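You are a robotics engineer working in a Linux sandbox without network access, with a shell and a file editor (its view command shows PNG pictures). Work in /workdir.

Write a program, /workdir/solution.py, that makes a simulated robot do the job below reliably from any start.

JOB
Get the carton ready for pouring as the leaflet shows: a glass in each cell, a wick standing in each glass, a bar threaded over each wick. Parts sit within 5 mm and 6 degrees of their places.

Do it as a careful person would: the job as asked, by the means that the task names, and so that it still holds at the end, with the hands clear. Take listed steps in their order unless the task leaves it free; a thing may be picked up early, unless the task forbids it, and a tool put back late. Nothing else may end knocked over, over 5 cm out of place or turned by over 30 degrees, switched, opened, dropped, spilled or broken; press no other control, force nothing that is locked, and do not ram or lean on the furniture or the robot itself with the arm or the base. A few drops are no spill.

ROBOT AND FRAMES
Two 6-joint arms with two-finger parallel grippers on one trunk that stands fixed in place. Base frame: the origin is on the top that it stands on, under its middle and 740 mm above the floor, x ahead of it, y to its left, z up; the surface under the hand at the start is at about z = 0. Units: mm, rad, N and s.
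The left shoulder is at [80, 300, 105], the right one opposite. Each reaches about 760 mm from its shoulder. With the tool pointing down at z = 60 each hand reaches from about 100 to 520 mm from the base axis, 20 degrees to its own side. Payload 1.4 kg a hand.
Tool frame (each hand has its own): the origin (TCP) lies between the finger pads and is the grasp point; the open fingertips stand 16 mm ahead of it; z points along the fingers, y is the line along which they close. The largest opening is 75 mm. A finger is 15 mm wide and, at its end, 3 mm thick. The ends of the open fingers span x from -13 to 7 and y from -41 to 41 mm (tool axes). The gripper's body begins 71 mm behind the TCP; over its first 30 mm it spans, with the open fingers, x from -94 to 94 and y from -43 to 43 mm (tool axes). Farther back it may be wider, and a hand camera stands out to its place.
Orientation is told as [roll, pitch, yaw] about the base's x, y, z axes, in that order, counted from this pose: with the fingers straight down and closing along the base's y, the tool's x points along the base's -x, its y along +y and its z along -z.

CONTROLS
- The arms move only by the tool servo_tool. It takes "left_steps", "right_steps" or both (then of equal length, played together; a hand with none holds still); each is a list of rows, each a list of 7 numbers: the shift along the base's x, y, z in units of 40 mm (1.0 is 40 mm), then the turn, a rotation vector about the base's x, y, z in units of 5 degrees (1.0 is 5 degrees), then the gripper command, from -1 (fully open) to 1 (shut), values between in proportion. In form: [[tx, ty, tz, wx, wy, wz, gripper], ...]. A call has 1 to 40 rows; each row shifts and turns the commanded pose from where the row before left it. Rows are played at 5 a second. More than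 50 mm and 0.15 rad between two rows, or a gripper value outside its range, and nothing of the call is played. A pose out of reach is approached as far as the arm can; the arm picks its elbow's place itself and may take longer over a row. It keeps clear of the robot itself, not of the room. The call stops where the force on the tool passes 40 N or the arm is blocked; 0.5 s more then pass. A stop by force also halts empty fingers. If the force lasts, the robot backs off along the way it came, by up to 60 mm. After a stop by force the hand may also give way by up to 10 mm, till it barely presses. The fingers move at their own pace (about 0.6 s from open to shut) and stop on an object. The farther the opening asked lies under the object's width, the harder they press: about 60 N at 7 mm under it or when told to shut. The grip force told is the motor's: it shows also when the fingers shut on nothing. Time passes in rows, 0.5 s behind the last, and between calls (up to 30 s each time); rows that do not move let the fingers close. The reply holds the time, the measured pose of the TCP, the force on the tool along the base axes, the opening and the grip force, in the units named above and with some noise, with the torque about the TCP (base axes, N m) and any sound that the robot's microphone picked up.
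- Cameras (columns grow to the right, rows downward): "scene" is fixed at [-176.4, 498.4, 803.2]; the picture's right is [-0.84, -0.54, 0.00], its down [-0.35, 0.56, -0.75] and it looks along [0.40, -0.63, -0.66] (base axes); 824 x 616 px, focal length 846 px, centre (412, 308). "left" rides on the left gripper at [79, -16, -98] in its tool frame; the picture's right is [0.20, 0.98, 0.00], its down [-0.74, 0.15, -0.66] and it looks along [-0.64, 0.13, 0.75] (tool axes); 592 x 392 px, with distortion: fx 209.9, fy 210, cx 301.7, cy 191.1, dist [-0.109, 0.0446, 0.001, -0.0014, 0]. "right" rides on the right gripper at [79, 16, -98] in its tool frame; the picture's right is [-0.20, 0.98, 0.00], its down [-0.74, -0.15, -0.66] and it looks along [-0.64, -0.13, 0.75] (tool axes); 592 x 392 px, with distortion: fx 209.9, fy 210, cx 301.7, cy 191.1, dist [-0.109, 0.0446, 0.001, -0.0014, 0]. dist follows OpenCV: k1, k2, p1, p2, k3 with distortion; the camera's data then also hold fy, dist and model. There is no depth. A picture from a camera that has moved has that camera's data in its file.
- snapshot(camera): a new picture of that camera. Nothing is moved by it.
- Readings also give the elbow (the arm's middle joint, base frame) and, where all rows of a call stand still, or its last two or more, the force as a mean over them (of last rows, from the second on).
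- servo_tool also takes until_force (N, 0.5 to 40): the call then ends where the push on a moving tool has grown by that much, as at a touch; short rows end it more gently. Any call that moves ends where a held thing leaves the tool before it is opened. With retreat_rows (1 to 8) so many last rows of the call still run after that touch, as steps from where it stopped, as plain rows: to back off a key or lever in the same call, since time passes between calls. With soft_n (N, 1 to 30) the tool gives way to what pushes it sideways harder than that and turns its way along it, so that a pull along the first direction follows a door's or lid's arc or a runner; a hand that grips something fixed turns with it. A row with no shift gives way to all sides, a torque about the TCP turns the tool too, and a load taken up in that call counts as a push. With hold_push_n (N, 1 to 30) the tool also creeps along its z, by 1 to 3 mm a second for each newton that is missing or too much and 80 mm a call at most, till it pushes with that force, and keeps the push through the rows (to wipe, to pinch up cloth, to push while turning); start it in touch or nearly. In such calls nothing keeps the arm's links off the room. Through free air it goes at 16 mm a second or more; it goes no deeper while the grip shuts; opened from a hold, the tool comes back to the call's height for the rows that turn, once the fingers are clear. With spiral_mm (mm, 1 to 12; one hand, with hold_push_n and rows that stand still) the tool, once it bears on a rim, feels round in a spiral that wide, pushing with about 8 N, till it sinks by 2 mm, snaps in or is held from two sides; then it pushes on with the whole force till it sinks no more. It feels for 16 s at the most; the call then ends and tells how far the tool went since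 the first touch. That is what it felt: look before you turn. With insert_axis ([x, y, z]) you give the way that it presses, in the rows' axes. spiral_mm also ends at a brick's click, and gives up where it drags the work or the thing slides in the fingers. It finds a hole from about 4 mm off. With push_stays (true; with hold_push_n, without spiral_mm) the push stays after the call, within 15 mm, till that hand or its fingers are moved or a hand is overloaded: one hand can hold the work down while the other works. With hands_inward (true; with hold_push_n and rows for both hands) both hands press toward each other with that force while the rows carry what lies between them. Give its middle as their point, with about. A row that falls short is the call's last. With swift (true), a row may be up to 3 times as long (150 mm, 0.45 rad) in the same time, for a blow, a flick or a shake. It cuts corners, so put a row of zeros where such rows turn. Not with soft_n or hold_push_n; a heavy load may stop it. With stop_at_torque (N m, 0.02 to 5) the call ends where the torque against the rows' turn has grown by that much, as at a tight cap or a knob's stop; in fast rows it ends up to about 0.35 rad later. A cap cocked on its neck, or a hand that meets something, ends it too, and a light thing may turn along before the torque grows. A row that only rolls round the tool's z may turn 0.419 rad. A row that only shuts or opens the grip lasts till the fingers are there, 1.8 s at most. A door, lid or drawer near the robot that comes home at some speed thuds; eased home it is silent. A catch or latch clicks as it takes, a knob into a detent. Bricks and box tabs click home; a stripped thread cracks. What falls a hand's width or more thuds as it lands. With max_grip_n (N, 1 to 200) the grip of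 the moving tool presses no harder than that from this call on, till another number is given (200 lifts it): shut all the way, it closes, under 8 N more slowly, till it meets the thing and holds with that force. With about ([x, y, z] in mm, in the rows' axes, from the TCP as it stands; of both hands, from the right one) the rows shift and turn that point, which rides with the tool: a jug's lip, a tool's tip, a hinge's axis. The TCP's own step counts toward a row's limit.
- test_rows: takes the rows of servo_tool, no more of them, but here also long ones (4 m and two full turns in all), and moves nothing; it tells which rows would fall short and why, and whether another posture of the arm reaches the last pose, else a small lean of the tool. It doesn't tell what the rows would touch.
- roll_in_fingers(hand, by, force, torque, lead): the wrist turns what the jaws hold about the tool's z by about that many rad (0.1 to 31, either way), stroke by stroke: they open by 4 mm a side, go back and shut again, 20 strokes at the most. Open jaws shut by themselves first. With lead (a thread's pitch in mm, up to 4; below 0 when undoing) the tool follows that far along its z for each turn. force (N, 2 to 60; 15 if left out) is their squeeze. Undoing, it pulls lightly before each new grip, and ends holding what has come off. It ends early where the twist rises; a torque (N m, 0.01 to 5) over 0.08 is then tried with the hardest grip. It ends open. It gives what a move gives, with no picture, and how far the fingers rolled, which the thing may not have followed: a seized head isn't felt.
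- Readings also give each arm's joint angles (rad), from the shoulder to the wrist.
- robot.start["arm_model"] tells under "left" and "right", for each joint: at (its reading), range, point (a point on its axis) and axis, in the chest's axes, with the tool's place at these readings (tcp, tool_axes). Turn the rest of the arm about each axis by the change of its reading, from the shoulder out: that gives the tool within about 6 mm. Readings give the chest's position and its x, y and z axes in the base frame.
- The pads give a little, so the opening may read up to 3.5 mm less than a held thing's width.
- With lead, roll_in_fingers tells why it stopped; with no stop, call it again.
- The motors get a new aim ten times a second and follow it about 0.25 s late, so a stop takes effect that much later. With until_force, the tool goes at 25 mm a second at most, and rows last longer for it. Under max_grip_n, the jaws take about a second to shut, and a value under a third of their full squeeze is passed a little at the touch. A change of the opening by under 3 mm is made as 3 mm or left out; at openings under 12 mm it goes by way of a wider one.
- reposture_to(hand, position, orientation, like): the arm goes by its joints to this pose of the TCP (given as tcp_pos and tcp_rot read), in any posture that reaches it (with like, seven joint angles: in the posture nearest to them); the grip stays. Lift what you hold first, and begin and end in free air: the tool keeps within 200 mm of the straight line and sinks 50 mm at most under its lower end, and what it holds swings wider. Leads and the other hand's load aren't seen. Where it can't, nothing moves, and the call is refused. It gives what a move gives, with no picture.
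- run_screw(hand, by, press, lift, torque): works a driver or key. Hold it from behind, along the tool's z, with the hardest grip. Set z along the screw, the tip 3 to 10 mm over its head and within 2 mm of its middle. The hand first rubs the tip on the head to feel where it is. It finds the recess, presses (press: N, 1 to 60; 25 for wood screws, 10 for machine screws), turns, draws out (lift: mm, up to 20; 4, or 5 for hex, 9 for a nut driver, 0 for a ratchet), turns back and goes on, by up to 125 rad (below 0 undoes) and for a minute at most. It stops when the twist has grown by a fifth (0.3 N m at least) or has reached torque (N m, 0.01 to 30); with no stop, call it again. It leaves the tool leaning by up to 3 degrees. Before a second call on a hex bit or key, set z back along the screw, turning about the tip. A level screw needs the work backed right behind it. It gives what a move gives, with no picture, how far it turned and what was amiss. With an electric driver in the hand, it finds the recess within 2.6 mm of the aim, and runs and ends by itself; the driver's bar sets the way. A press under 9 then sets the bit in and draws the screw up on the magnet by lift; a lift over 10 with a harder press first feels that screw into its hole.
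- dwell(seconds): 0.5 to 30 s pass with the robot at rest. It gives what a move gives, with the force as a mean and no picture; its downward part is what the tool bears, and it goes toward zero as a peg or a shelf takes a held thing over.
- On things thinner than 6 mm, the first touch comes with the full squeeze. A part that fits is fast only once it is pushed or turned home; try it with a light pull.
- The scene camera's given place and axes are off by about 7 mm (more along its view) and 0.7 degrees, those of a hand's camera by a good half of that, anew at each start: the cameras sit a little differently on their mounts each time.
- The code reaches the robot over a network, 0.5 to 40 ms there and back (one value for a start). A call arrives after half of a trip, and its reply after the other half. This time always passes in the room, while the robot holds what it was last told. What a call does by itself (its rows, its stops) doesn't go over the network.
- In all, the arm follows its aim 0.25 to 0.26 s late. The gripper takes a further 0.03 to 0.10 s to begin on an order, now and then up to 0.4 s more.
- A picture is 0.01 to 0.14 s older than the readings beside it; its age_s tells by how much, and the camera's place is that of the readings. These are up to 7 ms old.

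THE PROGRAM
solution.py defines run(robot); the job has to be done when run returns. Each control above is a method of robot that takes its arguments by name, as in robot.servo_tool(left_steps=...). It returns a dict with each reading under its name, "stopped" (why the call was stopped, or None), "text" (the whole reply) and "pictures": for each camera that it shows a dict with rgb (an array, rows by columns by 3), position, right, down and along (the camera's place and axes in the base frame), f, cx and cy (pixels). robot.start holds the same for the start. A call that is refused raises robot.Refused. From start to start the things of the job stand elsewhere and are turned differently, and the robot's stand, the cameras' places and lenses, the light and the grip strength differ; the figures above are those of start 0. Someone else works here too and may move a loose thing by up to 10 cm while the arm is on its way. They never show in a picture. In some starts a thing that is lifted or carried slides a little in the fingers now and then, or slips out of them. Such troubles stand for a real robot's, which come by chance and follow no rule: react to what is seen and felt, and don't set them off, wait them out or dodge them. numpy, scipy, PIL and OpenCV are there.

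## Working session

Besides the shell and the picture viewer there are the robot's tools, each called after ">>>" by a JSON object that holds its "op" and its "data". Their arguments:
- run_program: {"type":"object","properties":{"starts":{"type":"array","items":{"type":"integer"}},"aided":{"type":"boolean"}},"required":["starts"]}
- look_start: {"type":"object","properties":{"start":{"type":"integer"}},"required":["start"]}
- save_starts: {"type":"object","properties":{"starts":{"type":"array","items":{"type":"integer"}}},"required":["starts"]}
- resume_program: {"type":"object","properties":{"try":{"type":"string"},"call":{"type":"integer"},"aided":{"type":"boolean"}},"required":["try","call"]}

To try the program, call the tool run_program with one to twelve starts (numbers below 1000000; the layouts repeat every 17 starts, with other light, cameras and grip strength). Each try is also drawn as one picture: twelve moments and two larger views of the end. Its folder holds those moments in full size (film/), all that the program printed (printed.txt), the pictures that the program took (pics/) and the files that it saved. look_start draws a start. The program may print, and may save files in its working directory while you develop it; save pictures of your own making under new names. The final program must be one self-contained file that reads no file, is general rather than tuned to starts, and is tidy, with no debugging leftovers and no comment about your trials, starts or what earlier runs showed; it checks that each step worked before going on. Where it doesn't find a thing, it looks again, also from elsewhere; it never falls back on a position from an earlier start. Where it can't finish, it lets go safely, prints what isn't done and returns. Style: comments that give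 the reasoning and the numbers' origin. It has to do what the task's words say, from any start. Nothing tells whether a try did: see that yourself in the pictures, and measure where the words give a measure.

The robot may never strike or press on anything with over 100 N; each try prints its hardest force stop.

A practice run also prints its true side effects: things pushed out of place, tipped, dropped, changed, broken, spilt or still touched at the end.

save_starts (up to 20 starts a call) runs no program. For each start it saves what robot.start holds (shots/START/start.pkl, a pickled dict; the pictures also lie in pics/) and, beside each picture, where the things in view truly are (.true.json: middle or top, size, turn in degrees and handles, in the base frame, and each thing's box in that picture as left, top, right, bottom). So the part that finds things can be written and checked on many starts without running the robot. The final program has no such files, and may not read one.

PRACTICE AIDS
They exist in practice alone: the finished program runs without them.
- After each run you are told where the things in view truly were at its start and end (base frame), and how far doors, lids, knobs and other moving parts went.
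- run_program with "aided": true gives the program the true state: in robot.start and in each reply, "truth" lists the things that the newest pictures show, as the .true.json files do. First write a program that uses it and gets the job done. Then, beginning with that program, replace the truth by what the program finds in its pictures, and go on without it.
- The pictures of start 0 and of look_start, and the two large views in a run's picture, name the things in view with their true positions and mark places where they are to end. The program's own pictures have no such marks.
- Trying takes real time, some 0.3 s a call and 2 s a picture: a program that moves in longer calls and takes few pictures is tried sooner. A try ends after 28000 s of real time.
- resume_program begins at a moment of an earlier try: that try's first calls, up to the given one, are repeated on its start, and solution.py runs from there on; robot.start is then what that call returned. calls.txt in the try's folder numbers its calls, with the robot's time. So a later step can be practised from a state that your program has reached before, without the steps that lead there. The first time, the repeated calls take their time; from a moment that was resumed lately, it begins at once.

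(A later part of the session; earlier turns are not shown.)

```bash
cd /workdir; cat src/50_parts.py src/60_room.py
```

```text
# ------------------------------------------------------------------------------------------------
# The loose parts.  A part's frame is at its middle, with z along a glass or wick and x along a bar.
# ------------------------------------------------------------------------------------------------

def evidence(views, channel, points):
    """The mean of a channel at these points over the views that show them; near views count more."""
    total = weight = 0
    for view in views:
        pixels = view.project(points)
        counts = view.shows(pixels) * np.minimum(300 / length(points - view.eye), 1) ** 3
        total, weight = total + counts * view.sample(channel, pixels), weight + counts
    return total / (weight + 0.1)


def ground(points):
    """The height of the board or the table under these points."""
    return BOARD_TOP * (np.abs(points[..., :2]) < BOARD.size[:2]).all(-1)


def headings(count, span=2 * np.pi):
    return turn(np.outer(np.arange(count) * span / count, Z))


def grips_on(spins, heights, tilts, pinches):
    """Frames of the tool in a part's frame, and a cost of each.

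    The fingers close across the part's z axis at these heights, with the given point of the tool
    on that axis.  They point down that axis but for the tilt (degrees, away from the camera).
    The first of the pinches is the best one.
    """
    options = grid(spins, heights, np.radians(tilts), range(len(pinches)))
    tools = (spun(options[:, 0], np.outer(options[:, 1], Z)) @ frame_of(turn(np.outer(-options[:, 2], Y)) @ TOOL_DOWN)
             @ frame_of(place=-np.array(pinches, float)[options[:, 3].astype(int)]))
    return tools, 2 * np.abs(options[:, 2] - 0.1) + 4 * options[:, 3]


class Part:
    """What the kinds of parts have in common.  Each kind gives:

    SHAPE   its solids, as (z of the middle, sizes, cone)
    HULL    points on its outside
    MARKS   (channel, points, weight): how it looks, for a search; the first points are its core
    RESTS   (turns, height of the middle): how it can lie on a level surface
    STEP    the spacing of the search's grid
    TWINS   the turns after which it looks the same
    """

    def __init__(self, frame):
        self.frame = frame
        self.spread = self.resting(3, 0.1)          # how well that frame is known
        self.share = self.merit = 0

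    def __str__(self):
        return type(self).__name__.lower()

    @property
    def place(self):
        return self.frame[:3, 3]

    @property
    def upright(self):
        return tilt_of(self.frame) < 0.6

    @property
    def top(self):
        return carried(self.frame, self.HULL)[:, 2].max()

    def spins(self):
        """The turns about a round part's axis at which the fingers can close level."""
        if self.upright:
            return np.arange(24) * np.pi / 12
        return np.arctan2(self.frame[2, 1], self.frame[2, 0]) + np.array([0, np.pi])

    @property
    def solids(self):
        return [Solid(self.frame @ frame_of(place=z * Z), *shape) for z, *shape in self.SHAPE]

    @classmethod
    def score(cls, views, frames):
        return sum(weight * evidence(views, channel, carried(frames, points)).mean(-1)
                   for channel, points, weight in cls.MARKS)

    @classmethod
    def levels(cls, spots):
        """The height at which a part rests over each of these spots."""
        return np.where((np.abs(spots[:, :2]) < CARTON.size[:2]).all(1), cls.SEAT, ground(spots))

    @property
    def cell(self):
        """The cell (its y) in which the part sits well within 5 mm and 6 degrees, or None."""
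        cell = min(CELLS, key=lambda y: abs(y - self.place[1]))
        near = length(self.place - [0, cell, self.SEAT + self.RESTS[0][1]]) < 4
        return cell if near and self.askew < np.radians(4.5) else None

    @property
    def askew(self):
        return tilt_of(self.frame)

    @classmethod
    def search(cls, views, low, high, solids, known, count):
        """Up to `count` parts of this kind, besides the known ones, that rest between two corners."""
        spots = grid(np.arange(low[0], high[0], cls.STEP), np.arange(low[1], high[1], cls.STEP), [0])
        frames = []
        for turns, height in cls.RESTS:
            middles = spots + np.outer(cls.levels(spots) + height, Z)
            core = evidence(views, cls.MARKS[0][0], middles)
            for solid in [solid for solid in solids if solid is not CARTON] + [s for part in known for s in part.solids]:
                core[solid.distance(middles) < 1] = 0
            frames.append(frame_of(turns, middles[np.argsort(-core)[:min(1000, (core > 0.4).sum())], None]))
        frames = np.concatenate([each.reshape(-1, 4, 4) for each in frames])
        if not len(frames):
            return []
        scores = np.concatenate([cls.score(views, some) for some in np.array_split(frames, len(frames) // 2000 + 1)])
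        found = []
        for _ in range(8 + 4 * count):
            if scores.max() < 0.25 or len(found) > count:
                break
            part = cls(frames[np.argmax(scores)])
            alike = frames[:, :3, 2] @ part.frame[:3, 2] > 0.8
            scores[alike & (length(frames[:, :3, 3] - part.place) < 3 * cls.STEP)] = 0
            part.polish(views)
            if part.fit(views, part.resting(3, 0.1), solids, least=cls.SHARE) and not any(map(part.overlaps, known)):
                part.merit = part.share * cls.score(views, part.frame)
                rivals = [other for other in found if part.overlaps(other)]
                if all(part.merit > other.merit for other in rivals):
                    found = [other for other in found if other not in rivals] + [part]
                scores[length(frames[:, :3, 3] - part.place) < cls.APART] = 0
        return sorted((part for part in found if part.merit > 0.2), key=lambda part: -part.merit)[:count]

    def overlaps(self, other):
        own, others = (carried(part.frame, part.MARKS[0][1]) for part in (self, other))
        return type(other) is type(self) and (length(own[:, None] - others).min(1) < self.APART / 2 + 2).mean() > 0.3

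    def resting(self, shift, spin):
        """The covariance of this part's step if it only slides and turns on what bears it."""
        return spread_of((shift, shift, 0.15), (0.003, 0.003, spin)) + spread_of(0, (0, 0, self.ROLL), self.frame[:3, :3])

    def polish(self, views):
        near = sorted(views, key=lambda view: length(view.eye - self.place) + 1e3 * ~view.shows(view.project(self.place)))
        self.frame = stepped(self.frame, climb(lambda steps: 150 * self.score(near[:5], stepped(self.frame, steps)),
                                               self.resting(self.STEP, 0.15), count=200))

    def outline(self, views, solids, frame, reach):
        return [view.measure(edges.placed(frame), reach, solids) for view in views
                for edges in self.edges(carried(inverse(frame), view.eye[None])[0])]

    def fit(self, views, spread, solids, reaches=(4, 3, 2, 2), least=0.5):
        """Fits the part's outline to those of these views that show it well; tells if it is there."""
        views = [view for view in views if self.shown(view, solids) > 0.3]
        views = sorted(views, key=lambda view: length(view.eye - self.place))[:6]
        if not views:
            return False
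        fit = Fit(lambda frame, reach: self.outline(views, solids, frame, reach), self.frame, spread, reaches)
        self.share = fit.share
        if fit.share < least or fit.count < 12:
            return False
        self.frame, self.spread = fit.frame, fit.spread + self.resting(0.3, 0.01)
        return True

    def track(self, view, slack, solids, blur=0.3):
        """Updates the part from one view, and tells if it is there.

        Either it has stayed as it was, or it has moved by a step with the covariance `slack`; the
        likelier of the two is taken.  Even a perfect fit is off by `blur` mm, and along the line of
        sight, where only its size tells, by 0.7 % of the distance.
        """
        fit = Fit(lambda frame, reach: self.outline([view], solids, frame, reach), self.frame,
                  self.spread + slack, (7, 5, 3, 2, 2))
        self.share = fit.share
        if fit.share < 0.5 or fit.count < 10:
            return False
        sight = np.concatenate([0.007 * (self.place - view.eye), [0, 0, 0]])
        scatter = fit.scatter + spread_of(blur, 0.006) + np.outer(sight, sight)
        miss = step_between(self.frame, fit.unbiased)
        stayed, moved = (miss @ np.linalg.solve(prior + scatter, miss) + np.linalg.slogdet(prior + scatter)[1]
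                         for prior in (self.spread, self.spread + slack))
        self.moved = moved + 4 < stayed
        prior = self.spread + slack * self.moved
        gain = prior @ np.linalg.inv(prior + scatter)
        self.frame, self.spread = stepped(self.frame, gain @ miss), prior - gain @ prior
        return True

    def shown(self, view, solids):
        """What share of the part this view has in plain sight, near enough to tell."""
        points = carried(self.frame, self.MARKS[0][1])
        seen = view.shows(view.project(points)) & (length(points - view.eye) < 480)
        for solid in solids:
            seen &= ~solid.hides(view.eye, points)
        return seen.mean()


def rim_points(angle):
    """The middle of the rim: eight petals, triangulated from some hundred pictures to 0.1 mm."""
    petal = np.abs(np.cos(4 * angle))
    radius = 22.66 + 2.91 * petal
    return np.stack([radius * np.cos(angle), radius * np.sin(angle), 27.5 + 2.8 * petal], -1)


class Glass(Part):
    SHAPE = [(0, (30, 19.7, 26), True, 3), (-27, (3, 19.7, 20.3), True)]
    HULL = np.concatenate([ring(19.7, -30, 8), ring(23, 0, 8), ring(26, 30, 12)])
    ANGLES = (np.arange(48) + 0.5) * np.pi / 24
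    RIM = Edges(rim_points(ANGLES), rim_points(ANGLES + 0.01) - rim_points(ANGLES - 0.01), Z, "blue", ridge=True)
    MARKS = [("glass", np.concatenate([ring(14, 24, 6), ring(10, 0, 3), ring(8, -20, 3)]), 0.4),
             ("rim", RIM.points[::2], 0.9)]
    # On its side a glass lies on its wall, which flares by 6 degrees.
    RESTS = [(headings(3, np.pi / 4), 30), (headings(24) @ turn(np.radians(84) * Y), 21.5)]
    STEP, APART, ROLL, SHARE = 5, 36, 0.3, 0.5
    WIDTH, OPENING, RELEASE, FORCE = 50, 75, 64, 25
    SWING = (0.08, 0.15, 0.15)
    FOOT, LIFT, SEAT = -30 * Z, 48, CELL_FLOOR
    TWINS = headings(8)

    def edges(self, eye):
        return [self.RIM]

    def grips(self):
        if self.upright:
            return grips_on(self.spins(), [21], [-15, -5, 5, 15, 25], [(-3, 0, 0)])
        return grips_on(self.spins(), [10, 19], [-55, -45, -35, -25, 20, 30, 40, 50, 60, 70], [(-3, 0, 0), (-3, 0, 4)])


class Wick(Part):
    SHAPE = [(-44, (2, 10, 10), True), (0, (46, 1.5, 1.5), True)]
    HULL = np.concatenate([ring(10, -46, 8), np.outer(np.linspace(-30, 46, 8), Z)])
    ROD = np.outer(np.linspace(-36, 43, 12), Z)
    MARKS = [("wick", ROD, 0.8), ("paper", ring(6, -45, 4), 0.2),
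             ("wick", np.concatenate([ring(8, z, 4) for z in (-15, 10, 35)]), -0.4)]
    # On its side a wick rests on the edge of its tab and on its tip.
    RESTS = [(headings(1), 46), (headings(90) @ turn(np.radians(95.5) * Y), 5.7)]
    STEP, APART, ROLL, SHARE = 2.5, 12, 0, 0.62
    WIDTH, OPENING, RELEASE, FORCE = 2.6, 36, 26, 12
    SWING = (0.01, 0.08, 0.01)
    FOOT, LIFT, SEAT = -46 * Z, 70, CELL_FLOOR + 7
    TWINS = headings(24)

    def edges(self, eye):
        side, tab = unit(np.cross(Z, eye) + 1e-9), ring(1, 0, 16)
        flanks = [Edges.line(s * side - 36 * Z, s * side + 46 * Z, -s * side, 3, channel="pale")
                  for s in (-1, 1)]
        tip = Edges(np.outer([-0.2, -0.1, 0.1, 0.2], side) + 46.4 * Z, side, -Z, "pale")
        return [Edges.join(flanks + [tip, Edges(9.75 * tab - 45.05 * Z, np.cross(Z, tab), -tab, "pale")])]

    def grips(self):
        if self.upright:
            return grips_on(self.spins(), [35], [-5, 5, 15, 25], [(-1, 0, 7)])
        return grips_on(self.spins(), [-20, -5, 10], [-55, -45, -35, 45, 55, 65], [(2, 0, 12), (0, 0, 13.5)])


class Bar(Part):
    SHAPE = [(0, (45, 12, 3), False)]
    HULL = grid(np.linspace(-45, 45, 7), [-12, 12], [-3, 3])
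    MARKS = [("bar", grid([-38, -24, -10, 10, 24, 38], [-8, 8], [3]), 1),
             ("bar", np.concatenate([grid([-40, -15, 0, 15, 40], [-18, 18], [3]), grid([-51, 51], [-6, 6], [3])]), -0.8)]
    RESTS = [(headings(18, np.pi), 3)]
    STEP, APART, ROLL, SHARE = 4, 20, 0, 0.75
    WIDTH, OPENING, RELEASE, FORCE = 24, 46, 33, 18
    SWING = (0.02, 0.1, 0.02)
    FOOT, LIFT, SEAT = -3 * Z, 55, CELL_FLOOR + 60
    TWINS = headings(2)
    CORNERS = [(45, -6.5), (45, 6.5), (39.5, 12), (-39.5, 12), (-45, 6.5), (-45, -6.5), (-39.5, -12), (39.5, -12)]
    TOP = Edges.loop(np.column_stack([CORNERS, [3] * 8]), 1, 2.5, trim=1.5, channel="colour")
    HOLE = Edges(ring(3.9, 3, 16), np.cross(Z, ring(1, 0, 16)), ring(1, 0, 16), "light")

    @classmethod
    def levels(cls, spots):
        between = (np.abs(spots[:, 0]) < 114) & (np.abs(spots[:, 1] + 295) < 30)
        return np.where(between, RAIL_TOP, super().levels(spots))

    @property
    def askew(self):
        return length(turn_vector(self.TWINS @ self.frame[:3, :3])).min()

    def edges(self, eye):
        # Where the side faces the camera, the top's bright face ends at a 0.6 mm bevel.
        facing = ((self.TOP.points - eye) * self.TOP.high).sum(1) / abs(eye[2])
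        inset = 0.6 * np.clip(0.3 + facing / 0.4, 0, 1) * (facing > -0.02)
        top = Edges(self.TOP.points + inset[:, None] * self.TOP.high, self.TOP.along, self.TOP.high, "colour")
        # The hole's far wall is as bright as the top.
        return [top, self.HOLE.only(self.HOLE.high @ unit(eye * [1, 1, 0]) > -0.1)]

    def grips(self):
        return grips_on([0, np.pi], [0], [-5, 5, 15, 25], [(0, 0, 9), (0, 0, 13.5)])


def find_leaflet(views):
    """The leaflet as a solid: a 420 x 297 mm sheet that leans back by 27 degrees, behind the carton."""
    lean = frame_of(turn(np.radians(27) * Y))
    inside, outside = (np.concatenate([grid([0], [-210 - out, 210 + out], np.linspace(15, 120, 8)),
                                       grid([0], np.linspace(-200, 200, 12), [2 - out])]) for out in (-5, 5))

    def score(frames):
        return sum(sign * evidence(views, "paper", carried(frames @ lean, points)).mean(-1)
                   for sign, points in ((1, inside), (-1, outside)))

    spots = grid(np.arange(150, 280, 4), np.arange(-120, 121, 4), [0])
    frame = frame_of(place=spots[np.argmax(score(frame_of(place=spots)))])
    frame = stepped(frame, climb(lambda steps: 200 * score(stepped(frame, steps)), spread_of((4, 4, 0.01), (1e-4, 1e-4, 0.04))))
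    return Solid(frame @ lean @ frame_of(place=(60, 0, 110)), (63, 212, 190))
# ------------------------------------------------------------------------------------------------
# The room: what stands where, and how to move and look about in it
# ------------------------------------------------------------------------------------------------

TRAVEL_MARGIN = 15.0        # the tool strays up to 8 mm from a path at travelling pace
REACH_MARGIN = 0.04         # rad that each joint keeps from its ends, for the friction's lead
WORK_AREA = (-260, -450), (300, 560)


class Room:
    def __init__(self, robot):
        base = find_board(robot.start["pictures"]["scene"])[1]
        self.arms = [Arm(robot, side, base) for side in ("left", "right")]
        self.parts = []
        # Until the hands have looked: wherever the leaflet may stand, and a layer higher than the wicks.
        self.leaflet = Solid(frame_of(turn(np.radians(27) * Y), (235, 0, 60)), (63, 290, 230))
        self.unseen = [Solid.between((-600, -900, 0), (600, 900, 125))]

    def blinds(self, but=None):
        """What hides things from the cameras."""
        return [CARTON] + [solid for part in self.parts if part is not but for solid in part.solids]

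    def obstacles(self, arm, but=None, alone=False):
        other, = (each for each in self.arms if each is not arm)
        mast = Solid(arm.linkage.base @ frame_of(place=350 * Z), (350, 58, 58), True)
        parts = [solid for part in self.parts if part not in (but, arm.held) for solid in part.solids]
        return ([TABLE, BOARD, CARTON, self.leaflet, mast, arm.column] + STOPS + RAILS + parts + self.unseen
                + ([other.column] if alone else other.solids))

    @staticmethod
    def clearance(arm, joints, gap, solids, load=None):
        """How far the arm stays from the solids at these readings; load: points in the tool's frame."""
        centres, radii = arm.body(joints, gap)
        if load is not None:
            centres = np.concatenate([centres, carried(arm.linkage.true_chain(joints)[0], load)], -2)
            radii = np.concatenate([radii, np.zeros(load.shape[-2])])
        return np.min([(solid.distance(centres) - radii).min(-1) for solid in solids], 0)

    def travel(self, arm, goal):
        """Takes the arm to these readings by the cheapest of some hundred ways that is clear.

        A way rises by the shoulder, crosses by a point in between, and comes down again.  With a
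        load it is kept low and beside other things, in case the load should fall.
        """
        solids, ends = self.obstacles(arm), np.array([arm.joints, goal])
        load = carried(arm.hold, arm.held.HULL) if arm.held else None
        tools, points, axes = arm.linkage.true_chain(ends)
        rise = arm.linkage.effects(points, axes, tools[:, :3, 3])[:, 2, 1]
        chance, count = np.random.default_rng(0), 400
        lifts = np.maximum(chance.uniform(60, 300, (count, 1)) - tools[:, 2, 3], 0) * (chance.random((count, 2)) < 0.8)
        upper = ends + (lifts / rise)[..., None] * np.eye(6)[1]
        stray = chance.normal(size=(count, 6)) * [0.2, 0.25, 0.3, 0.2, 0, 0] * chance.random((count, 1)) ** 2 * 2
        share = chance.uniform(0.2, 0.8, (count, 1))
        between = share * upper[:, 0] + (1 - share) * upper[:, 1] + stray
        knots = np.stack([0 * between + ends[0], upper[:, 0], between, upper[:, 1], 0 * between + ends[1]], 1)
        knots[0] = np.linspace(*ends, 5)
        knots[:, 1:-1] = np.clip(knots[:, 1:-1], *(arm.linkage.limits + [[REACH_MARGIN], [-REACH_MARGIN]]))

        def points_of(ways, each):
            shares = np.arange(1, each + 1)[:, None] / each
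            dense = ways[..., :-1, None, :] + shares * np.diff(ways, axis=-2)[..., None, :]
            dense = np.concatenate([ways[..., :1, :], dense.reshape(ways.shape[:-2] + (-1, 6))], -2)
            frames = arm.linkage.true_chain(dense)[0]
            steps = np.maximum(length(np.diff(frames[..., :3, 3], axis=-2)), 100 * length(np.diff(dense, axis=-2)))
            return dense, frames, steps

        _, frames, steps = points_of(knots, 4)
        price = np.ones(steps.shape)
        if arm.held:
            middles = (frames[:, 1:] @ arm.hold)[..., :3, 3]
            below = np.min([solid.distance(middles * [1, 1, 0] + 28 * Z) for solid in self.blinds(arm.held)], 0)
            price += middles[..., 2] / 100 + 3 * np.exp(-np.maximum(below, 0) / 25)
        at_ends = self.clearance(arm, ends, arm.gap, solids, load)
        for way in knots[np.argsort((price * steps).sum(1))]:
            for each in (4, 24):
                dense, _, steps = points_of(way, each)
                gone = np.concatenate([[0], np.cumsum(steps)])
                # The ends may be tighter than the margin; the way has to get clear of them soon.
                needed = np.minimum(np.minimum(at_ends[0] + 0.2 * gone, at_ends[1] + 0.2 * (gone[-1] - gone)) - 1.5, TRAVEL_MARGIN)
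                if (self.clearance(arm, dense, arm.gap, solids, load) < needed).any():
                    break
            else:
                return arm.follow(way[1:], 20 if arm.held else 28)
        raise Trouble(f"there is no clear way for the {arm.side} arm")

    def park(self, arm):
        """Draws the hand back and up, to its own side."""
        outward = 1 if arm.side == "left" else -1
        tool = (arm.linkage.base @ spun(0.35 * outward, arm.linkage.points[0] * [1, 1, 0])
                @ frame_of(turn(-0.6 * Y) @ TOOL_DOWN, (250, 0, 210)))
        joints = arm.linkage.solve(tool)[0]
        if np.abs(joints - arm.joints).max() > 0.1:
            self.travel(arm, joints)

    def make_room_for(self, arm):
        for other in self.arms:
            if other is not arm:
                self.park(other)

    def look(self, arm):
        view = arm.snapshot()
        if arm.held:
            arm.held.frame = arm.tool @ arm.hold
        view.located = arm.locate(view, self.blinds())
        return view

    def viewpoints(self, arm, points, count):
        """Readings from which the hand's camera sees these points best, and how well (0 to 1) it does."""
        options = grid(np.radians(np.arange(-80, 81, 10)), [190, 260, 330, 400], [165], np.radians(np.arange(-100, 101, 40)))
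        tools = (arm.linkage.base @ spun(options[:, 0], arm.linkage.points[0] * [1, 1, 0])
                 @ frame_of(turn(-0.3 * Y), options[:, [1, 0, 2]] * [1, 0, 1]) @ spun(options[:, 3]) @ frame_of(TOOL_DOWN))
        # Beyond the table's part that the job takes up, anything may stand.
        tools = tools[(np.abs(tools[:, 1, 3] - 60) < 480)]
        joints, room = arm.linkage.solve(tools)
        joints, tools = joints[room > REACH_MARGIN], tools[room > REACH_MARGIN]
        clear = self.clearance(arm, joints, WIDEST, self.obstacles(arm)) > TRAVEL_MARGIN
        joints, cameras = joints[clear], tools[clear] @ arm.linkage.mount
        local = carried(inverse(cameras), points)
        worth = arm.lens.shows(arm.lens.pixels(local), 15) * np.minimum(240 / length(local), 1) ** 2
        for solid in self.blinds() + [self.leaflet]:
            if solid.distance(points).min() > 0:
                worth *= [1 - 0.8 * solid.hides(camera[:3, 3], points) for camera in cameras]
        # A view counts only if enough of the board's edges are in it to locate it.
        edges = carried(inverse(cameras), BOLD_EDGES.points)
        worth *= np.minimum((arm.lens.shows(arm.lens.pixels(edges)) & (length(edges) < 450)).sum(1) / 120, 1)[:, None]
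        wanted, chosen = np.ones(len(points)), []
        while len(chosen) < count and worth.any():
            best = np.argmax(worth @ wanted)
            chosen.append(joints[best])
            wanted *= 1 - 0.75 * worth[best]
            # Views from near one place tell the same.
            worth *= np.minimum(length(cameras[:, :3, 3] - cameras[best, :3, 3]) / 110, 1)[:, None]
        return chosen, 1 - wanted.mean()

    def tour(self, arm, stops):
        """Looks from each of these readings, going to the nearest one next."""
        self.make_room_for(arm)
        arm.open_to(WIDEST)
        views = []
        while stops:
            self.travel(arm, stops.pop(np.argmin([length((stop - arm.joints) * [2, 1, 1, 1, 1, 0.6]) for stop in stops])))
            views.append(self.look(arm))
        return views

    def survey(self):
        """Each hand looks over its side of the table; that also calibrates the arms."""
        spots = grid(np.arange(-220, 261, 30), np.arange(-400, 501, 30), [30])
        spots = spots[self.leaflet.distance(spots) > 0]
        views = []
        for arm in self.arms:
            near = spots[(length(spots - arm.shoulder) < 500) & (length(spots - arm.shoulder) > 130)]
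            own = self.tour(arm, self.viewpoints(arm, near, 8)[0])
            arm.find_fingers(own)
            for view in own + own:
                view.located = arm.locate(view, [])
            views += [view for view in own if view.located]
        return views

    def look_over(self, points, count):
        """Views of these points, by the hand that can see them best."""
        arm, (stops, _) = max(((arm, self.viewpoints(arm, points, count)) for arm in self.arms if not arm.held),
                              key=lambda option: option[1][1])
        return self.tour(arm, stops)

    def take_stock(self, middle, radius):
        """Looks round a place, measures the parts in sight anew, and seeks those that are missing."""
        spots = middle * [1, 1, 0] + grid(*[np.linspace(-1, 1, 7) * each for each in radius], [45])
        views = self.look_over(spots[self.leaflet.distance(spots) > 0], 4)
        for part in list(self.parts):
            blinds = self.blinds(part)
            if sum(part.shown(view, blinds) > 0.3 and length(view.eye - part.place) < 320 for view in views) >= 2:
                part.spread = part.spread + part.resting(0.5, 0.02)
                if not part.fit(views, part.spread + part.resting(2, 0.1) + spread_of(0.3, 0.01), blinds):
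                    print("The", part, "at", part.place.round(), "is gone.")
                    self.parts.remove(part)
        self.seek(views, middle[:2] - 190, middle[:2] + 190)
        if len(self.parts) < 12:
            self.seek(views + self.survey(), *WORK_AREA)

    def seek(self, views, low, high):
        for kind in (Glass, Wick, Bar):
            missing = 4 - sum(isinstance(part, kind) for part in self.parts)
            if missing:
                found = kind.search(views, low, high, [CARTON, self.leaflet], self.parts, missing)
                print("Found", [(str(part), part.place.round(1).tolist(), round(tilt_of(part.frame), 2), round(part.merit, 2)) for part in found])
                self.parts += found
```

```bash
cd /workdir; cat src/70_job.py; cat dev/wrap.py dev/build.sh dev/load.py dev/relog.py dev/v1.py dev/dry.py dev/d2.py
```

```text
# ------------------------------------------------------------------------------------------------
# The job
# ------------------------------------------------------------------------------------------------

class Job(Room):
    def rate(self, arm, tools, lifts, pivots, gap, solids):
        """The cost of working at each of these tool frames: infinite if the arm cannot, or not safely."""
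        costs = np.full(len(tools), np.inf)
        low, room = arm.linkage.solve(tools)
        able = np.flatnonzero(room > REACH_MARGIN)
        if len(able):
            high, room_above = arm.linkage.solve(arm.raised(tools, lifts, pivots)[able], low[able])
            room = np.minimum(room[able], room_above)
            ground_room = self.clearance(arm, low[able], gap, solids[:2])
            clear = np.min([self.clearance(arm, joints, gap, solids[2:])
                            for joints in (low[able], (low[able] + high) / 2, high)], 0)
            costs[able] = np.where((room > REACH_MARGIN) & (clear > 1.5) & (ground_room > 0.3),
                                   4 * np.exp(-room / 0.12) + 12 * np.exp(-clear / 4) + np.abs(low[able, 4] - np.pi / 2), np.inf)
        return costs

    @staticmethod
    def hover_height(part, tools):
        """How far above these frames the fingertips are 15 mm clear of the part's top."""
        return part.top + 15 + 16 - tools[..., 2, 3]

    def plan(self, part, goals, prices, lift):
        """The cheapest way to bring the part to one of the goals: cost, arm, grip and goal."""
        grips, grip_costs = part.grips()
        tools, best = part.frame @ grips, (np.inf, None, None, None)
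        for arm in self.arms:
            solids = self.obstacles(arm, part, alone=True)
            costs = grip_costs + self.rate(arm, tools, self.hover_height(part, tools), tools[:, :3, 3], part.OPENING, solids)
            some = np.argsort(costs)[:min(max(2000 // len(goals), 8), np.isfinite(costs).sum())]
            if len(some):
                ends = (goals[:, None] @ grips[some]).reshape(-1, 4, 4)
                pivots = np.repeat(carried(goals, part.FOOT[None])[:, 0], len(some), 0)
                totals = (self.rate(arm, ends, lift, pivots, part.RELEASE, solids).reshape(len(goals), -1)
                          + costs[some] + prices[:, None])
                goal, grip = np.unravel_index(np.argmin(totals), totals.shape)
                best = min(best, (totals.min(), arm, grips[some[grip]], goals[goal]), key=lambda plan: plan[0])
        return best

    def see_held(self, arm):
        """Looks, and measures the held part in the fingers.

        The views are all alike, so each is weighed against the same earlier knowledge: how the
        part lay when it was gripped, or when it was last seen to have slid.
        """
        view, part = self.look(arm), arm.held
        both = np.kron(np.eye(2), view.tool[:3, :3])
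        part.frame, part.spread = view.tool @ arm.anchor[0], both @ arm.anchor[1] @ both.T
        if not part.track(view, spread_of((4, 0.5, 5), part.SWING, view.tool[:3, :3]), self.blinds(part), 0.15):
            raise Trouble(f"the {part} is not seen in the fingers")
        arm.hold = inverse(view.tool) @ part.frame
        if part.moved:
            arm.anchor = arm.hold, both.T @ part.spread @ both
        part.spread = spread_of(0.6, 0.01) + part.spread
        return view

    def pick(self, arm, part, grip):
        self.make_room_for(arm)
        arm.open_to(part.OPENING)
        tool = part.frame @ grip
        self.travel(arm, arm.linkage.solve(arm.raised(tool, self.hover_height(part, tool), tool[:3, 3]))[0])
        for above in (5, 0):
            if not part.track(self.look(arm), part.resting(3, 0.1), self.blinds(part)):
                raise Trouble(f"the {part} is not where it was")
            tool = part.frame @ grip
            arm.glide(shifted(tool, above * Z))
        arm.settle(tool, (1.5, 1.2, 0.04))
        # Closing, the fingers bring the part to their middle and square to their pads.
        hold = inverse(arm.tool) @ part.frame
        hold[1, 3] = 0
        arm.shut(part.FORCE)
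        if abs(arm.gap - part.WIDTH) > 9:
            raise Trouble(f"the fingers missed the {part}")
        arm.held, arm.hold, arm.anchor = part, hold, (hold, spread_of((0.6, 0.8, 0.5), (0.03, 0.015, 0.04)))
        arm.glide(arm.raised(arm.tool, 25, carried(part.frame, part.FOOT[None])[0]))
        self.see_held(arm)

    def put(self, arm, goals, prices, lift):
        part = arm.held
        tools, feet = goals @ inverse(arm.hold), carried(goals, part.FOOT[None])[:, 0]
        costs = self.rate(arm, tools, lift, feet, part.RELEASE, self.obstacles(arm)) + prices
        if not np.isfinite(costs.min()):
            raise Trouble(f"the {part} cannot be put down as it is held")
        best = np.argmin(costs)
        goal, foot = goals[best], feet[best]
        self.travel(arm, arm.linkage.solve(arm.raised(tools[best], lift, foot))[0])
        if lift == Bar.LIFT:
            self.thread(arm, goal)
        else:
            for above, limits in ((lift - 8, (2.5, 3, 0.05)), (6, (1.2, 2.5, 0.03)), (0, (1.5, 1, 0.035))):
                self.see_held(arm)
                tool = arm.raised(goal @ inverse(arm.hold), above, foot)
                arm.glide(tool)
                arm.settle(tool, limits, carried(arm.hold, part.FOOT[None])[0])
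        self.see_held(arm)
        arm.open_to(part.RELEASE)
        arm.held = None
        part.frame = frame_of(turn(heading_of(part.frame) * Z), [*part.place[:2], goal[2, 3]])
        part.spread = part.resting(1, 0.03)
        self.withdraw(arm)
        if not part.track(self.look(arm), part.resting(2, 0.1) + spread_of(1, 0.05), self.blinds(part)):
            raise Trouble(f"the {part} is not seen where it was put")

    def withdraw(self, arm):
        """Lifts the fingers 15 mm clear of whatever is between or beside them."""
        tool = arm.tool
        tops = [part.top for part in self.parts if length((part.place - tool[:3, 3])[:2]) < 45]
        height = max(tops, default=0) + 15 + 16 - tool[2, 3]
        if height > 3:
            arm.glide(arm.raised(tool, height, tool[:3, 3]))

    def thread(self, arm, goal):
        bar = arm.held
        wick = min((part for part in self.parts if isinstance(part, Wick)), key=lambda part: length(part.place - goal[:3, 3]))
        tip = carried(wick.frame, 46 * Z[None])[0]
        for _ in range(6):
            self.see_held(arm)
            mouth = carried(arm.hold, bar.FOOT[None])[0]
            foot = carried(goal, bar.FOOT[None])[0]
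            tool = arm.raised(goal @ inverse(arm.hold), tip[2] + 5 - foot[2], foot)
            tool = shifted(tool, (tip - foot) * [1, 1, 0])
            miss = carried(arm.tool, mouth[None])[0] - carried(tool, mouth[None])[0]
            print("   thread miss", miss.round(2), "tip", tip.round(2))
            if length(miss[:2]) < 0.6 and abs(miss[2]) < 2.5:
                break
            arm.settle(tool, (0.4, 2, 0.04), mouth)
        for height in (tip[2] - 12, foot[2] + 6):
            arm.lower(height, mouth)
            self.see_held(arm)
            print("   lowered", bar.place - tip)
        arm.settle(goal @ inverse(arm.hold), (1.5, 1, 0.03), mouth)

    def places_for(self, kind):
        """The frames in which a part of this kind may go next, their prices, and the lift before."""
        goals = []
        for cell in CELLS:
            there = {type(part): part.place[:2] for part in self.parts if part.cell == cell}
            if kind not in there:
                middle = np.array([0, cell])
                place = middle if kind is Glass else (there[Glass] + middle) / 2 if kind is Wick else there[Wick]
                goals.append(frame_of(kind.TWINS, [*place, kind.SEAT + kind.RESTS[0][1]]))
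        goals = np.concatenate(goals)
        return goals, np.zeros(len(goals)), kind.LIFT

    def spare_places(self, part):
        """Upright frames on free spots of the board, where the arm that is nearest the carton works well."""
        shoulder = min((arm.shoulder for arm in self.arms), key=length)
        spots = grid(np.arange(-120, 121, 20), np.arange(-340, 341, 20), [BOARD_TOP + part.RESTS[0][1]])
        free = np.min([solid.distance(spots) for solid in self.blinds(part) + RAILS + [self.leaflet]], 0)
        reach = length(spots - shoulder)
        prices = 6 * np.exp(-free / 30) + np.abs(reach - 330) / 60 + length(spots - part.place) / 100
        prices[(free < 45) | (reach > 470)] = np.inf
        best = np.argsort(prices)[:8]
        turns = headings(12)
        return frame_of(turns, spots[best, None]).reshape(-1, 4, 4), np.repeat(prices[best], len(turns)), 25

    def move_one(self, kind):
        loose = [part for part in self.parts if isinstance(part, kind) and part.cell is None]
        if not loose:
            raise Trouble(f"a {kind.__name__.lower()} is missing")
        goals, prices, lift = self.places_for(kind)
        part = min(loose, key=lambda part: length(part.place - min((arm.shoulder for arm in self.arms), key=length)))
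        self.last_place = part.place
        cost, arm, grip, goal = self.plan(part, goals, prices, lift)
        if not np.isfinite(cost):
            goals, prices, lift = self.spare_places(part)
            cost, arm, grip, goal = self.plan(part, goals, prices, lift)
        if not np.isfinite(cost):
            raise Trouble(f"no arm can take the {part}")
        print(part, part.place.round(1), arm.side, round(cost, 1), goal[:3, 3].round(1))
        self.busy = arm, part
        self.pick(arm, part, grip)
        self.put(arm, goals, prices, lift)

    def recover(self):
        arm, part = self.busy
        place = arm.tool[:3, 3]
        if arm.held:
            try:
                self.see_held(arm)
                self.put(arm, *self.spare_places(part))
                return
            except Trouble as trouble:
                print("Recovering:", trouble)
        arm.held = None
        arm.open_to(max(part.RELEASE, arm.gap))
        self.withdraw(arm)
        if part in self.parts:
            self.parts.remove(part)
        self.take_stock(place, (90, 90))

    def do(self):
        views = self.survey()
        self.leaflet, self.unseen = find_leaflet(views), []
        self.seek(views, *WORK_AREA)
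        checked, troubles = Glass, 0
        while troubles < 4:
            kind = next((kind for kind in (Glass, Wick, Bar)
                         if len({part.cell for part in self.parts if isinstance(part, kind)} - {None}) < 4), None)
            try:
                if kind is not checked:
                    self.take_stock(np.zeros(3), (15, 93))
                    print("Stock:", [(str(p), p.place.round(1).tolist()) for p in self.parts if abs(p.place[0]) < 20 and abs(p.place[1]) < 110])
                    checked = kind
                elif kind is None:
                    break
                else:
                    self.move_one(kind)
            except Trouble as trouble:
                print("Trouble:", trouble)
                troubles += 1
                self.recover()
        for arm in self.arms:
            self.park(arm)


def run(robot):
    try:
        Job(robot).do()
    except Trouble as trouble:
        print("Not done:", trouble)


# ---- development wrapper ----
import pickle, time, traceback
np.set_printoptions(precision=1, suppress=True, linewidth=200)
_run = run
TRACE = []
_print = print
def print(*a, **k):
    TRACE.append(' '.join(map(str, a)))
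    if not TRACE[-1].startswith(('  ', 'Stock', 'glass [', 'wick [', 'bar [', 'Found')) or '!!' in TRACE[-1]: _print(TRACE[-1][:200])
class Logged:
    def __init__(s, robot):
        s.r = robot; s.start = robot.start; s.Refused = robot.Refused; s.log = [('start', {}, robot.start)]
        s.truth = robot.start.get('truth'); s.clock = 0
    def __getattr__(s, name):
        def call(**k):
            r = getattr(s.r, name)(**k)
            keep = dict(r)
            if r.get('pictures'):
                keep['pictures'] = {c: dict(p, rgb=None, png=cv2.imencode('.png', np.asarray(p['rgb']))[1]) for c, p in r['pictures'].items()}
            s.log.append((name, k, keep)); s.clock = r.get('clock', s.clock)
            if name == 'snapshot': s.truth = r.get('truth')
            if r.get('stopped'): print('  !! call', len(s.log) - 1, 'stopped:', r['stopped'])
            if 'sound' in r and r['sound']: print('  !! call', len(s.log) - 1, 'sound', r['sound'])
            return r
        return call
NAMES = {'glass': 'petal glass', 'wick': 'long wick', 'bar': 'centring bar'}
_fit = Part.track
VERBOSE = True
def fit_logged(self, view, *a, **k):
    before = self.frame.copy(); self.moved = False
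    ok = _fit(self, view, *a, **k)
    if VERBOSE:
        T = [t for t in ROBOT.truth or [] if t['name'] == NAMES[str(self)]]
        C = [t for t in (ROBOT.truth or []) + (ROBOT.start.get('truth') or []) if t['name'] == 'pouring carton']
        txt = ''
        if T and C:
            P = np.array([t['centre'] for t in T]) - np.array(C[0]['centre']) * [1, 1, 0]; i = np.argmin(length(P - self.place))
            txt = 'err %s true tilt %d yaw %d' % (self.place - P[i], T[i]['tilt'], T[i]['yaw'])
        TRACE.append('    #%d %s %s %.2f at %s moved %s tilt %.0f yaw %.0f %s' % (len(ROBOT.log) - 1, self, ('MOVED' if self.moved else 'ok') if ok else 'LOST', self.share, self.place, self.place - before[:3, 3], np.degrees(tilt_of(self.frame)), np.degrees(heading_of(self.frame)), txt))
    return ok
Part.track = fit_logged
def run(robot):
    global ROBOT
    ROBOT = Logged(robot); t = time.process_time()
    try: _run(ROBOT)
    except Exception: TRACE.append(traceback.format_exc()); _print(TRACE[-1][-600:])
    finally:
        print('calls', len(ROBOT.log), 'pictures', sum(l[0] == 'snapshot' for l in ROBOT.log), 'clock', ROBOT.clock, 'cpu %.0f' % (time.process_time() - t))
        if 'Replay' not in type(robot).__name__:
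            pickle.dump(ROBOT.log, open('log.pkl', 'wb')); open('trace.txt', 'w').write('\n'.join(TRACE) + '\n')
#!/bin/sh
# build.sh [dev]
cd /workdir
first=1; : > solution.py
for f in src/*.py; do
  python3 - "$f" >> solution.py <<'PY'
import sys
print(open(sys.argv[1]).read().rstrip()+"\n\n")
PY
done
python3 - <<'PY'
s=open('/workdir/solution.py').read().rstrip()+"\n"; open('/workdir/solution.py','w').write(s)
PY
[ "$1" = dev ] && cat dev/wrap.py >> solution.py
python3 -m py_compile solution.py && wc -l solution.py
import sys,pickle,time,json,glob,os
sys.path.insert(0,'/workdir/dev')
for f in sorted(glob.glob('/workdir/src/*.py')):
    exec(compile(open(f).read(),f,'exec'))
np.set_printoptions(precision=1,suppress=True,linewidth=200)
from mont import mont
class Fake:
    def __init__(s,start): s.start=start; s.next=None
    def snapshot(s,camera): return s.next
def cached(run):
    D,things,o=pickle.load(open('/workdir/runs/'+run+'/views.pkl','rb')); V=[]
    for d in D:
        if d['grey'] is None: continue
        v=View(d['pic'],d['frame']); v.covered=d['covered']; v.side=d['side']; v.tool=d['tool']; v.grey=d['grey']; v.balance(v.grey); V.append(v)
    return V,things,o
RUNS=('003_start0','003_start2','003_start9','003_start11')
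exec(open('/workdir/dev/load.py').read())
KINDS={'petal glass':Glass,'long wick':Wick,'centring bar':Bar}
def readlog(run):
    L=pickle.load(open('/workdir/runs/'+run+'/log.pkl','rb'))
    for n,k,r in L[1:]:
        for p in (r.get('pictures') or {}).values():
            if p.get('rgb') is None: p['rgb']=cv2.imdecode(p.pop('png'),1)
    return L
def truth_parts(truth,o):
    return [KINDS[t['name']](spun(np.radians(t['yaw']),np.array(t['centre'])-o)) for t in truth or [] if t['name'] in KINDS]
def relog(run):
    """views by call number, located"""
    f='/workdir/runs/'+run+'/relog.pkl'
    if os.path.exists(f): D,o=pickle.load(open(f,'rb'))
    else:
        L=readlog(run); st=L[0][2]; sv,base=find_board(st['pictures']['scene'])
        C=[t['centre'] for n,k,r in L for t in r.get('truth') or [] if t['name']=='pouring carton']
        o=np.array(C[0])*[1,1,0] if C else inverse(base)[:3,3]*[1,1,0]
        R=Fake(st); arms={s:Arm(R,s,base) for s in ('left','right')}; own={'left':[],'right':[]}; D={}
        for i,(n,k,r) in enumerate(L):
            if i and 'left_tcp_pos' in r:
                for a in arms.values(): a.read(r)
            if n=='snapshot' and k['camera']!='scene':
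                a=arms[k['camera']]; R.next=r; v=a.snapshot(); e=v.frame
                ok=a.locate(v,[s for p in truth_parts(r.get('truth'),o) for s in p.solids]); own[a.side].append(v)
                if len(own[a.side])==8:
                    a.find_fingers(own[a.side])
                    for w in own[a.side]*2: a.locate(w,[])
                own[a.side]=own[a.side][:9]
                D[i]=dict(pic=r['pictures'][a.side],frame=v.frame,covered=v.covered,side=a.side,tool=v.tool,grey=a.grey,truth=r.get('truth'),located=ok,gap=v.gap,expected=e,count=v.fit.count,share=v.fit.share,spread=v.fit.spread,joints=v.joints)
        pickle.dump((D,o),open(f,'wb'))
    class Lazy(dict):
        def __missing__(s,i):
            d=D[i]; v=View(d['pic'],d['frame']); v.__dict__.update({k:x for k,x in d.items() if k!='pic'}); v.balance(v.grey); v.n=i; v.parts=truth_parts(v.truth,o); return v
    V=Lazy(); V.ids=sorted(D); V.D=D
    return V,o
def crop(v,at,size=150,scale=3,parts=(),chan=None):
    px=v.project(np.asarray(at,float)); px=np.round(px)
    src=v.rgb[...,::-1].copy() if chan is None else cv2.cvtColor(np.clip(chan*255,0,255).astype(np.uint8),cv2.COLOR_GRAY2BGR)
    im=cv2.resize(cv2.getRectSubPix(src,(size+1,size+1),tuple(map(float,px))),None,fx=scale,fy=scale,interpolation=cv2.INTER_CUBIC)
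    for p in parts:
        for e in p.edges(carried(inverse(p.frame),v.eye[None])[0]):
            for q in v.project(carried(p.frame,e.points)):
                q=(q-px+size/2+.5)*scale-.5; cv2.circle(im,(int(round(q[0])),int(round(q[1]))),1,(0,0,255),-1)
    im=im[::-1,::-1].copy(); cv2.putText(im,str(getattr(v,'n','')),(4,16),0,.55,(0,255,255),1); return im
exec(open('/workdir/dev/relog.py').read())
V,o=relog(sys.argv[1]); size=int(sys.argv[2]); cols=int(sys.argv[3])
mont([crop(V[int(i)],V[int(i)].tool[:3,3]+V[int(i)].tool[:3,2]*20,size,1100/cols/size) for i in sys.argv[4:]],'pics/a.png',cols)
# kinematic dry run: no pictures, perception replaced by truth; tests the planners on all layouts
exec(open('/workdir/dev/load.py').read())
class Dry:
    def __init__(s,st): s.start=st
def dry(k,verbose=False):
    st=pickle.load(open(f'/workdir/shots/{k}/start.pkl','rb'))
    job=Job(Dry(st)); T={}
    for f in glob.glob(f'/workdir/shots/{k}/pics/*.true.json'):
        for t in json.load(open(f))['things']: T[t['name'],tuple(t['centre'])]=t
    o=np.array([t['centre'] for t in T.values() if t['name']=='pouring carton'][0])*[1,1,0]
    for a in job.arms:
        a.linkage.given_base=frame_of(place=-o)
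        def follow(path,pace,a=a):
            path=np.array(path); P=a.linkage.true_chain(np.vstack([a.joints,path]))[0][:,:3,3]
            if pace>10 and verbose: print('   travel',a.side,P.round(0).tolist())
            a.joints=path[-1]
            if a.held: a.held.frame=a.tool@a.hold
        a.follow=follow; a.open_to=lambda g,a=a: setattr(a,'gap',g); a.shut=lambda f,a=a: setattr(a,'gap',job.busy[1].WIDTH)
        a.find_fingers=lambda v:True; a.locate=lambda v,s:True
    class V: pass
    def look(arm):
        v=V(); v.tool=arm.tool; v.located=True
        if arm.held: arm.held.frame=arm.tool@arm.hold
        return v
    job.look=look; Part.fit=Part.track=lambda *a,**k:True; Part.moved=False
    t0=time.time(); job.survey(); job.unseen=[]
    lf=[t for t in T.values() if 'leaflet' in t['name']]; c=np.array(lf[0]['centre'])-o if lf else np.array([272,0,0])
    job.leaflet=Solid(frame_of(turn(np.radians(27)*Y),(c[0]-95,c[1],0))@frame_of(place=(60,0,110)),(63,212,190))
    for t in T.values():
        if t['name']=='petal glass':
            R=turn(np.radians(t['yaw'])*Z)@turn(np.radians(t['tilt'])*Y)
            job.parts.append(Glass(frame_of(R,np.array(t['centre'])-o)))
    for x in (-90,-30,30,90): job.parts+=[Wick(frame_of(place=(x,-195,59))),Bar(spun(np.pi/2,(x,-295,28)))]
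    print('== start',k,o,sum(isinstance(p,Glass) for p in job.parts),'glasses')
    try:
        for kind in (Glass,Wick,Bar):
            while any(isinstance(p,kind) and p.cell is None for p in job.parts): job.move_one(kind)
            if kind is Glass:
                for c in CELLS:
                    if c not in [p.cell for p in job.parts]: g=Glass(frame_of(place=(0,c,46))); job.parts.append(g)
        for a in job.arms: job.park(a)
    except Trouble as e: print('TROUBLE',e)
    print('%.0fs'%(time.time()-t0))
if __name__=='__main__':
    for k in sys.argv[2:]: dry(int(k),sys.argv[1]=='v')
exec(open('/workdir/dev/dry.py').read().split("if __name__")[0])
# why is a lying glass not takeable
def plan(self,part,goals,prices,lift):
    r=_plan(self,part,goals,prices,lift)
    if not part.upright:
        grips,gc=part.grips(); tools=part.frame@grips
        print(part.frame.round(2))
        for arm in self.arms:
            solids=self.obstacles(arm,part,alone=True); q,room=arm.linkage.solve(tools)
            for i in np.flatnonzero(room>0):
                c=[self.clearance(arm,q[i],75,[s]) for s in solids]
                print(arm.side,i,'z',tools[i,:3,2],'x',tools[i,:3,0],'room %.2f'%room[i],'clear %.1f'%min(c),np.argmin(c))
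        raise SystemExit
    return r
_plan=Job.plan; Job.plan=plan
dry(int(sys.argv[1]))
```

```bash
cd /workdir; dev/build.sh dev
```

```text
1686 solution.py
```

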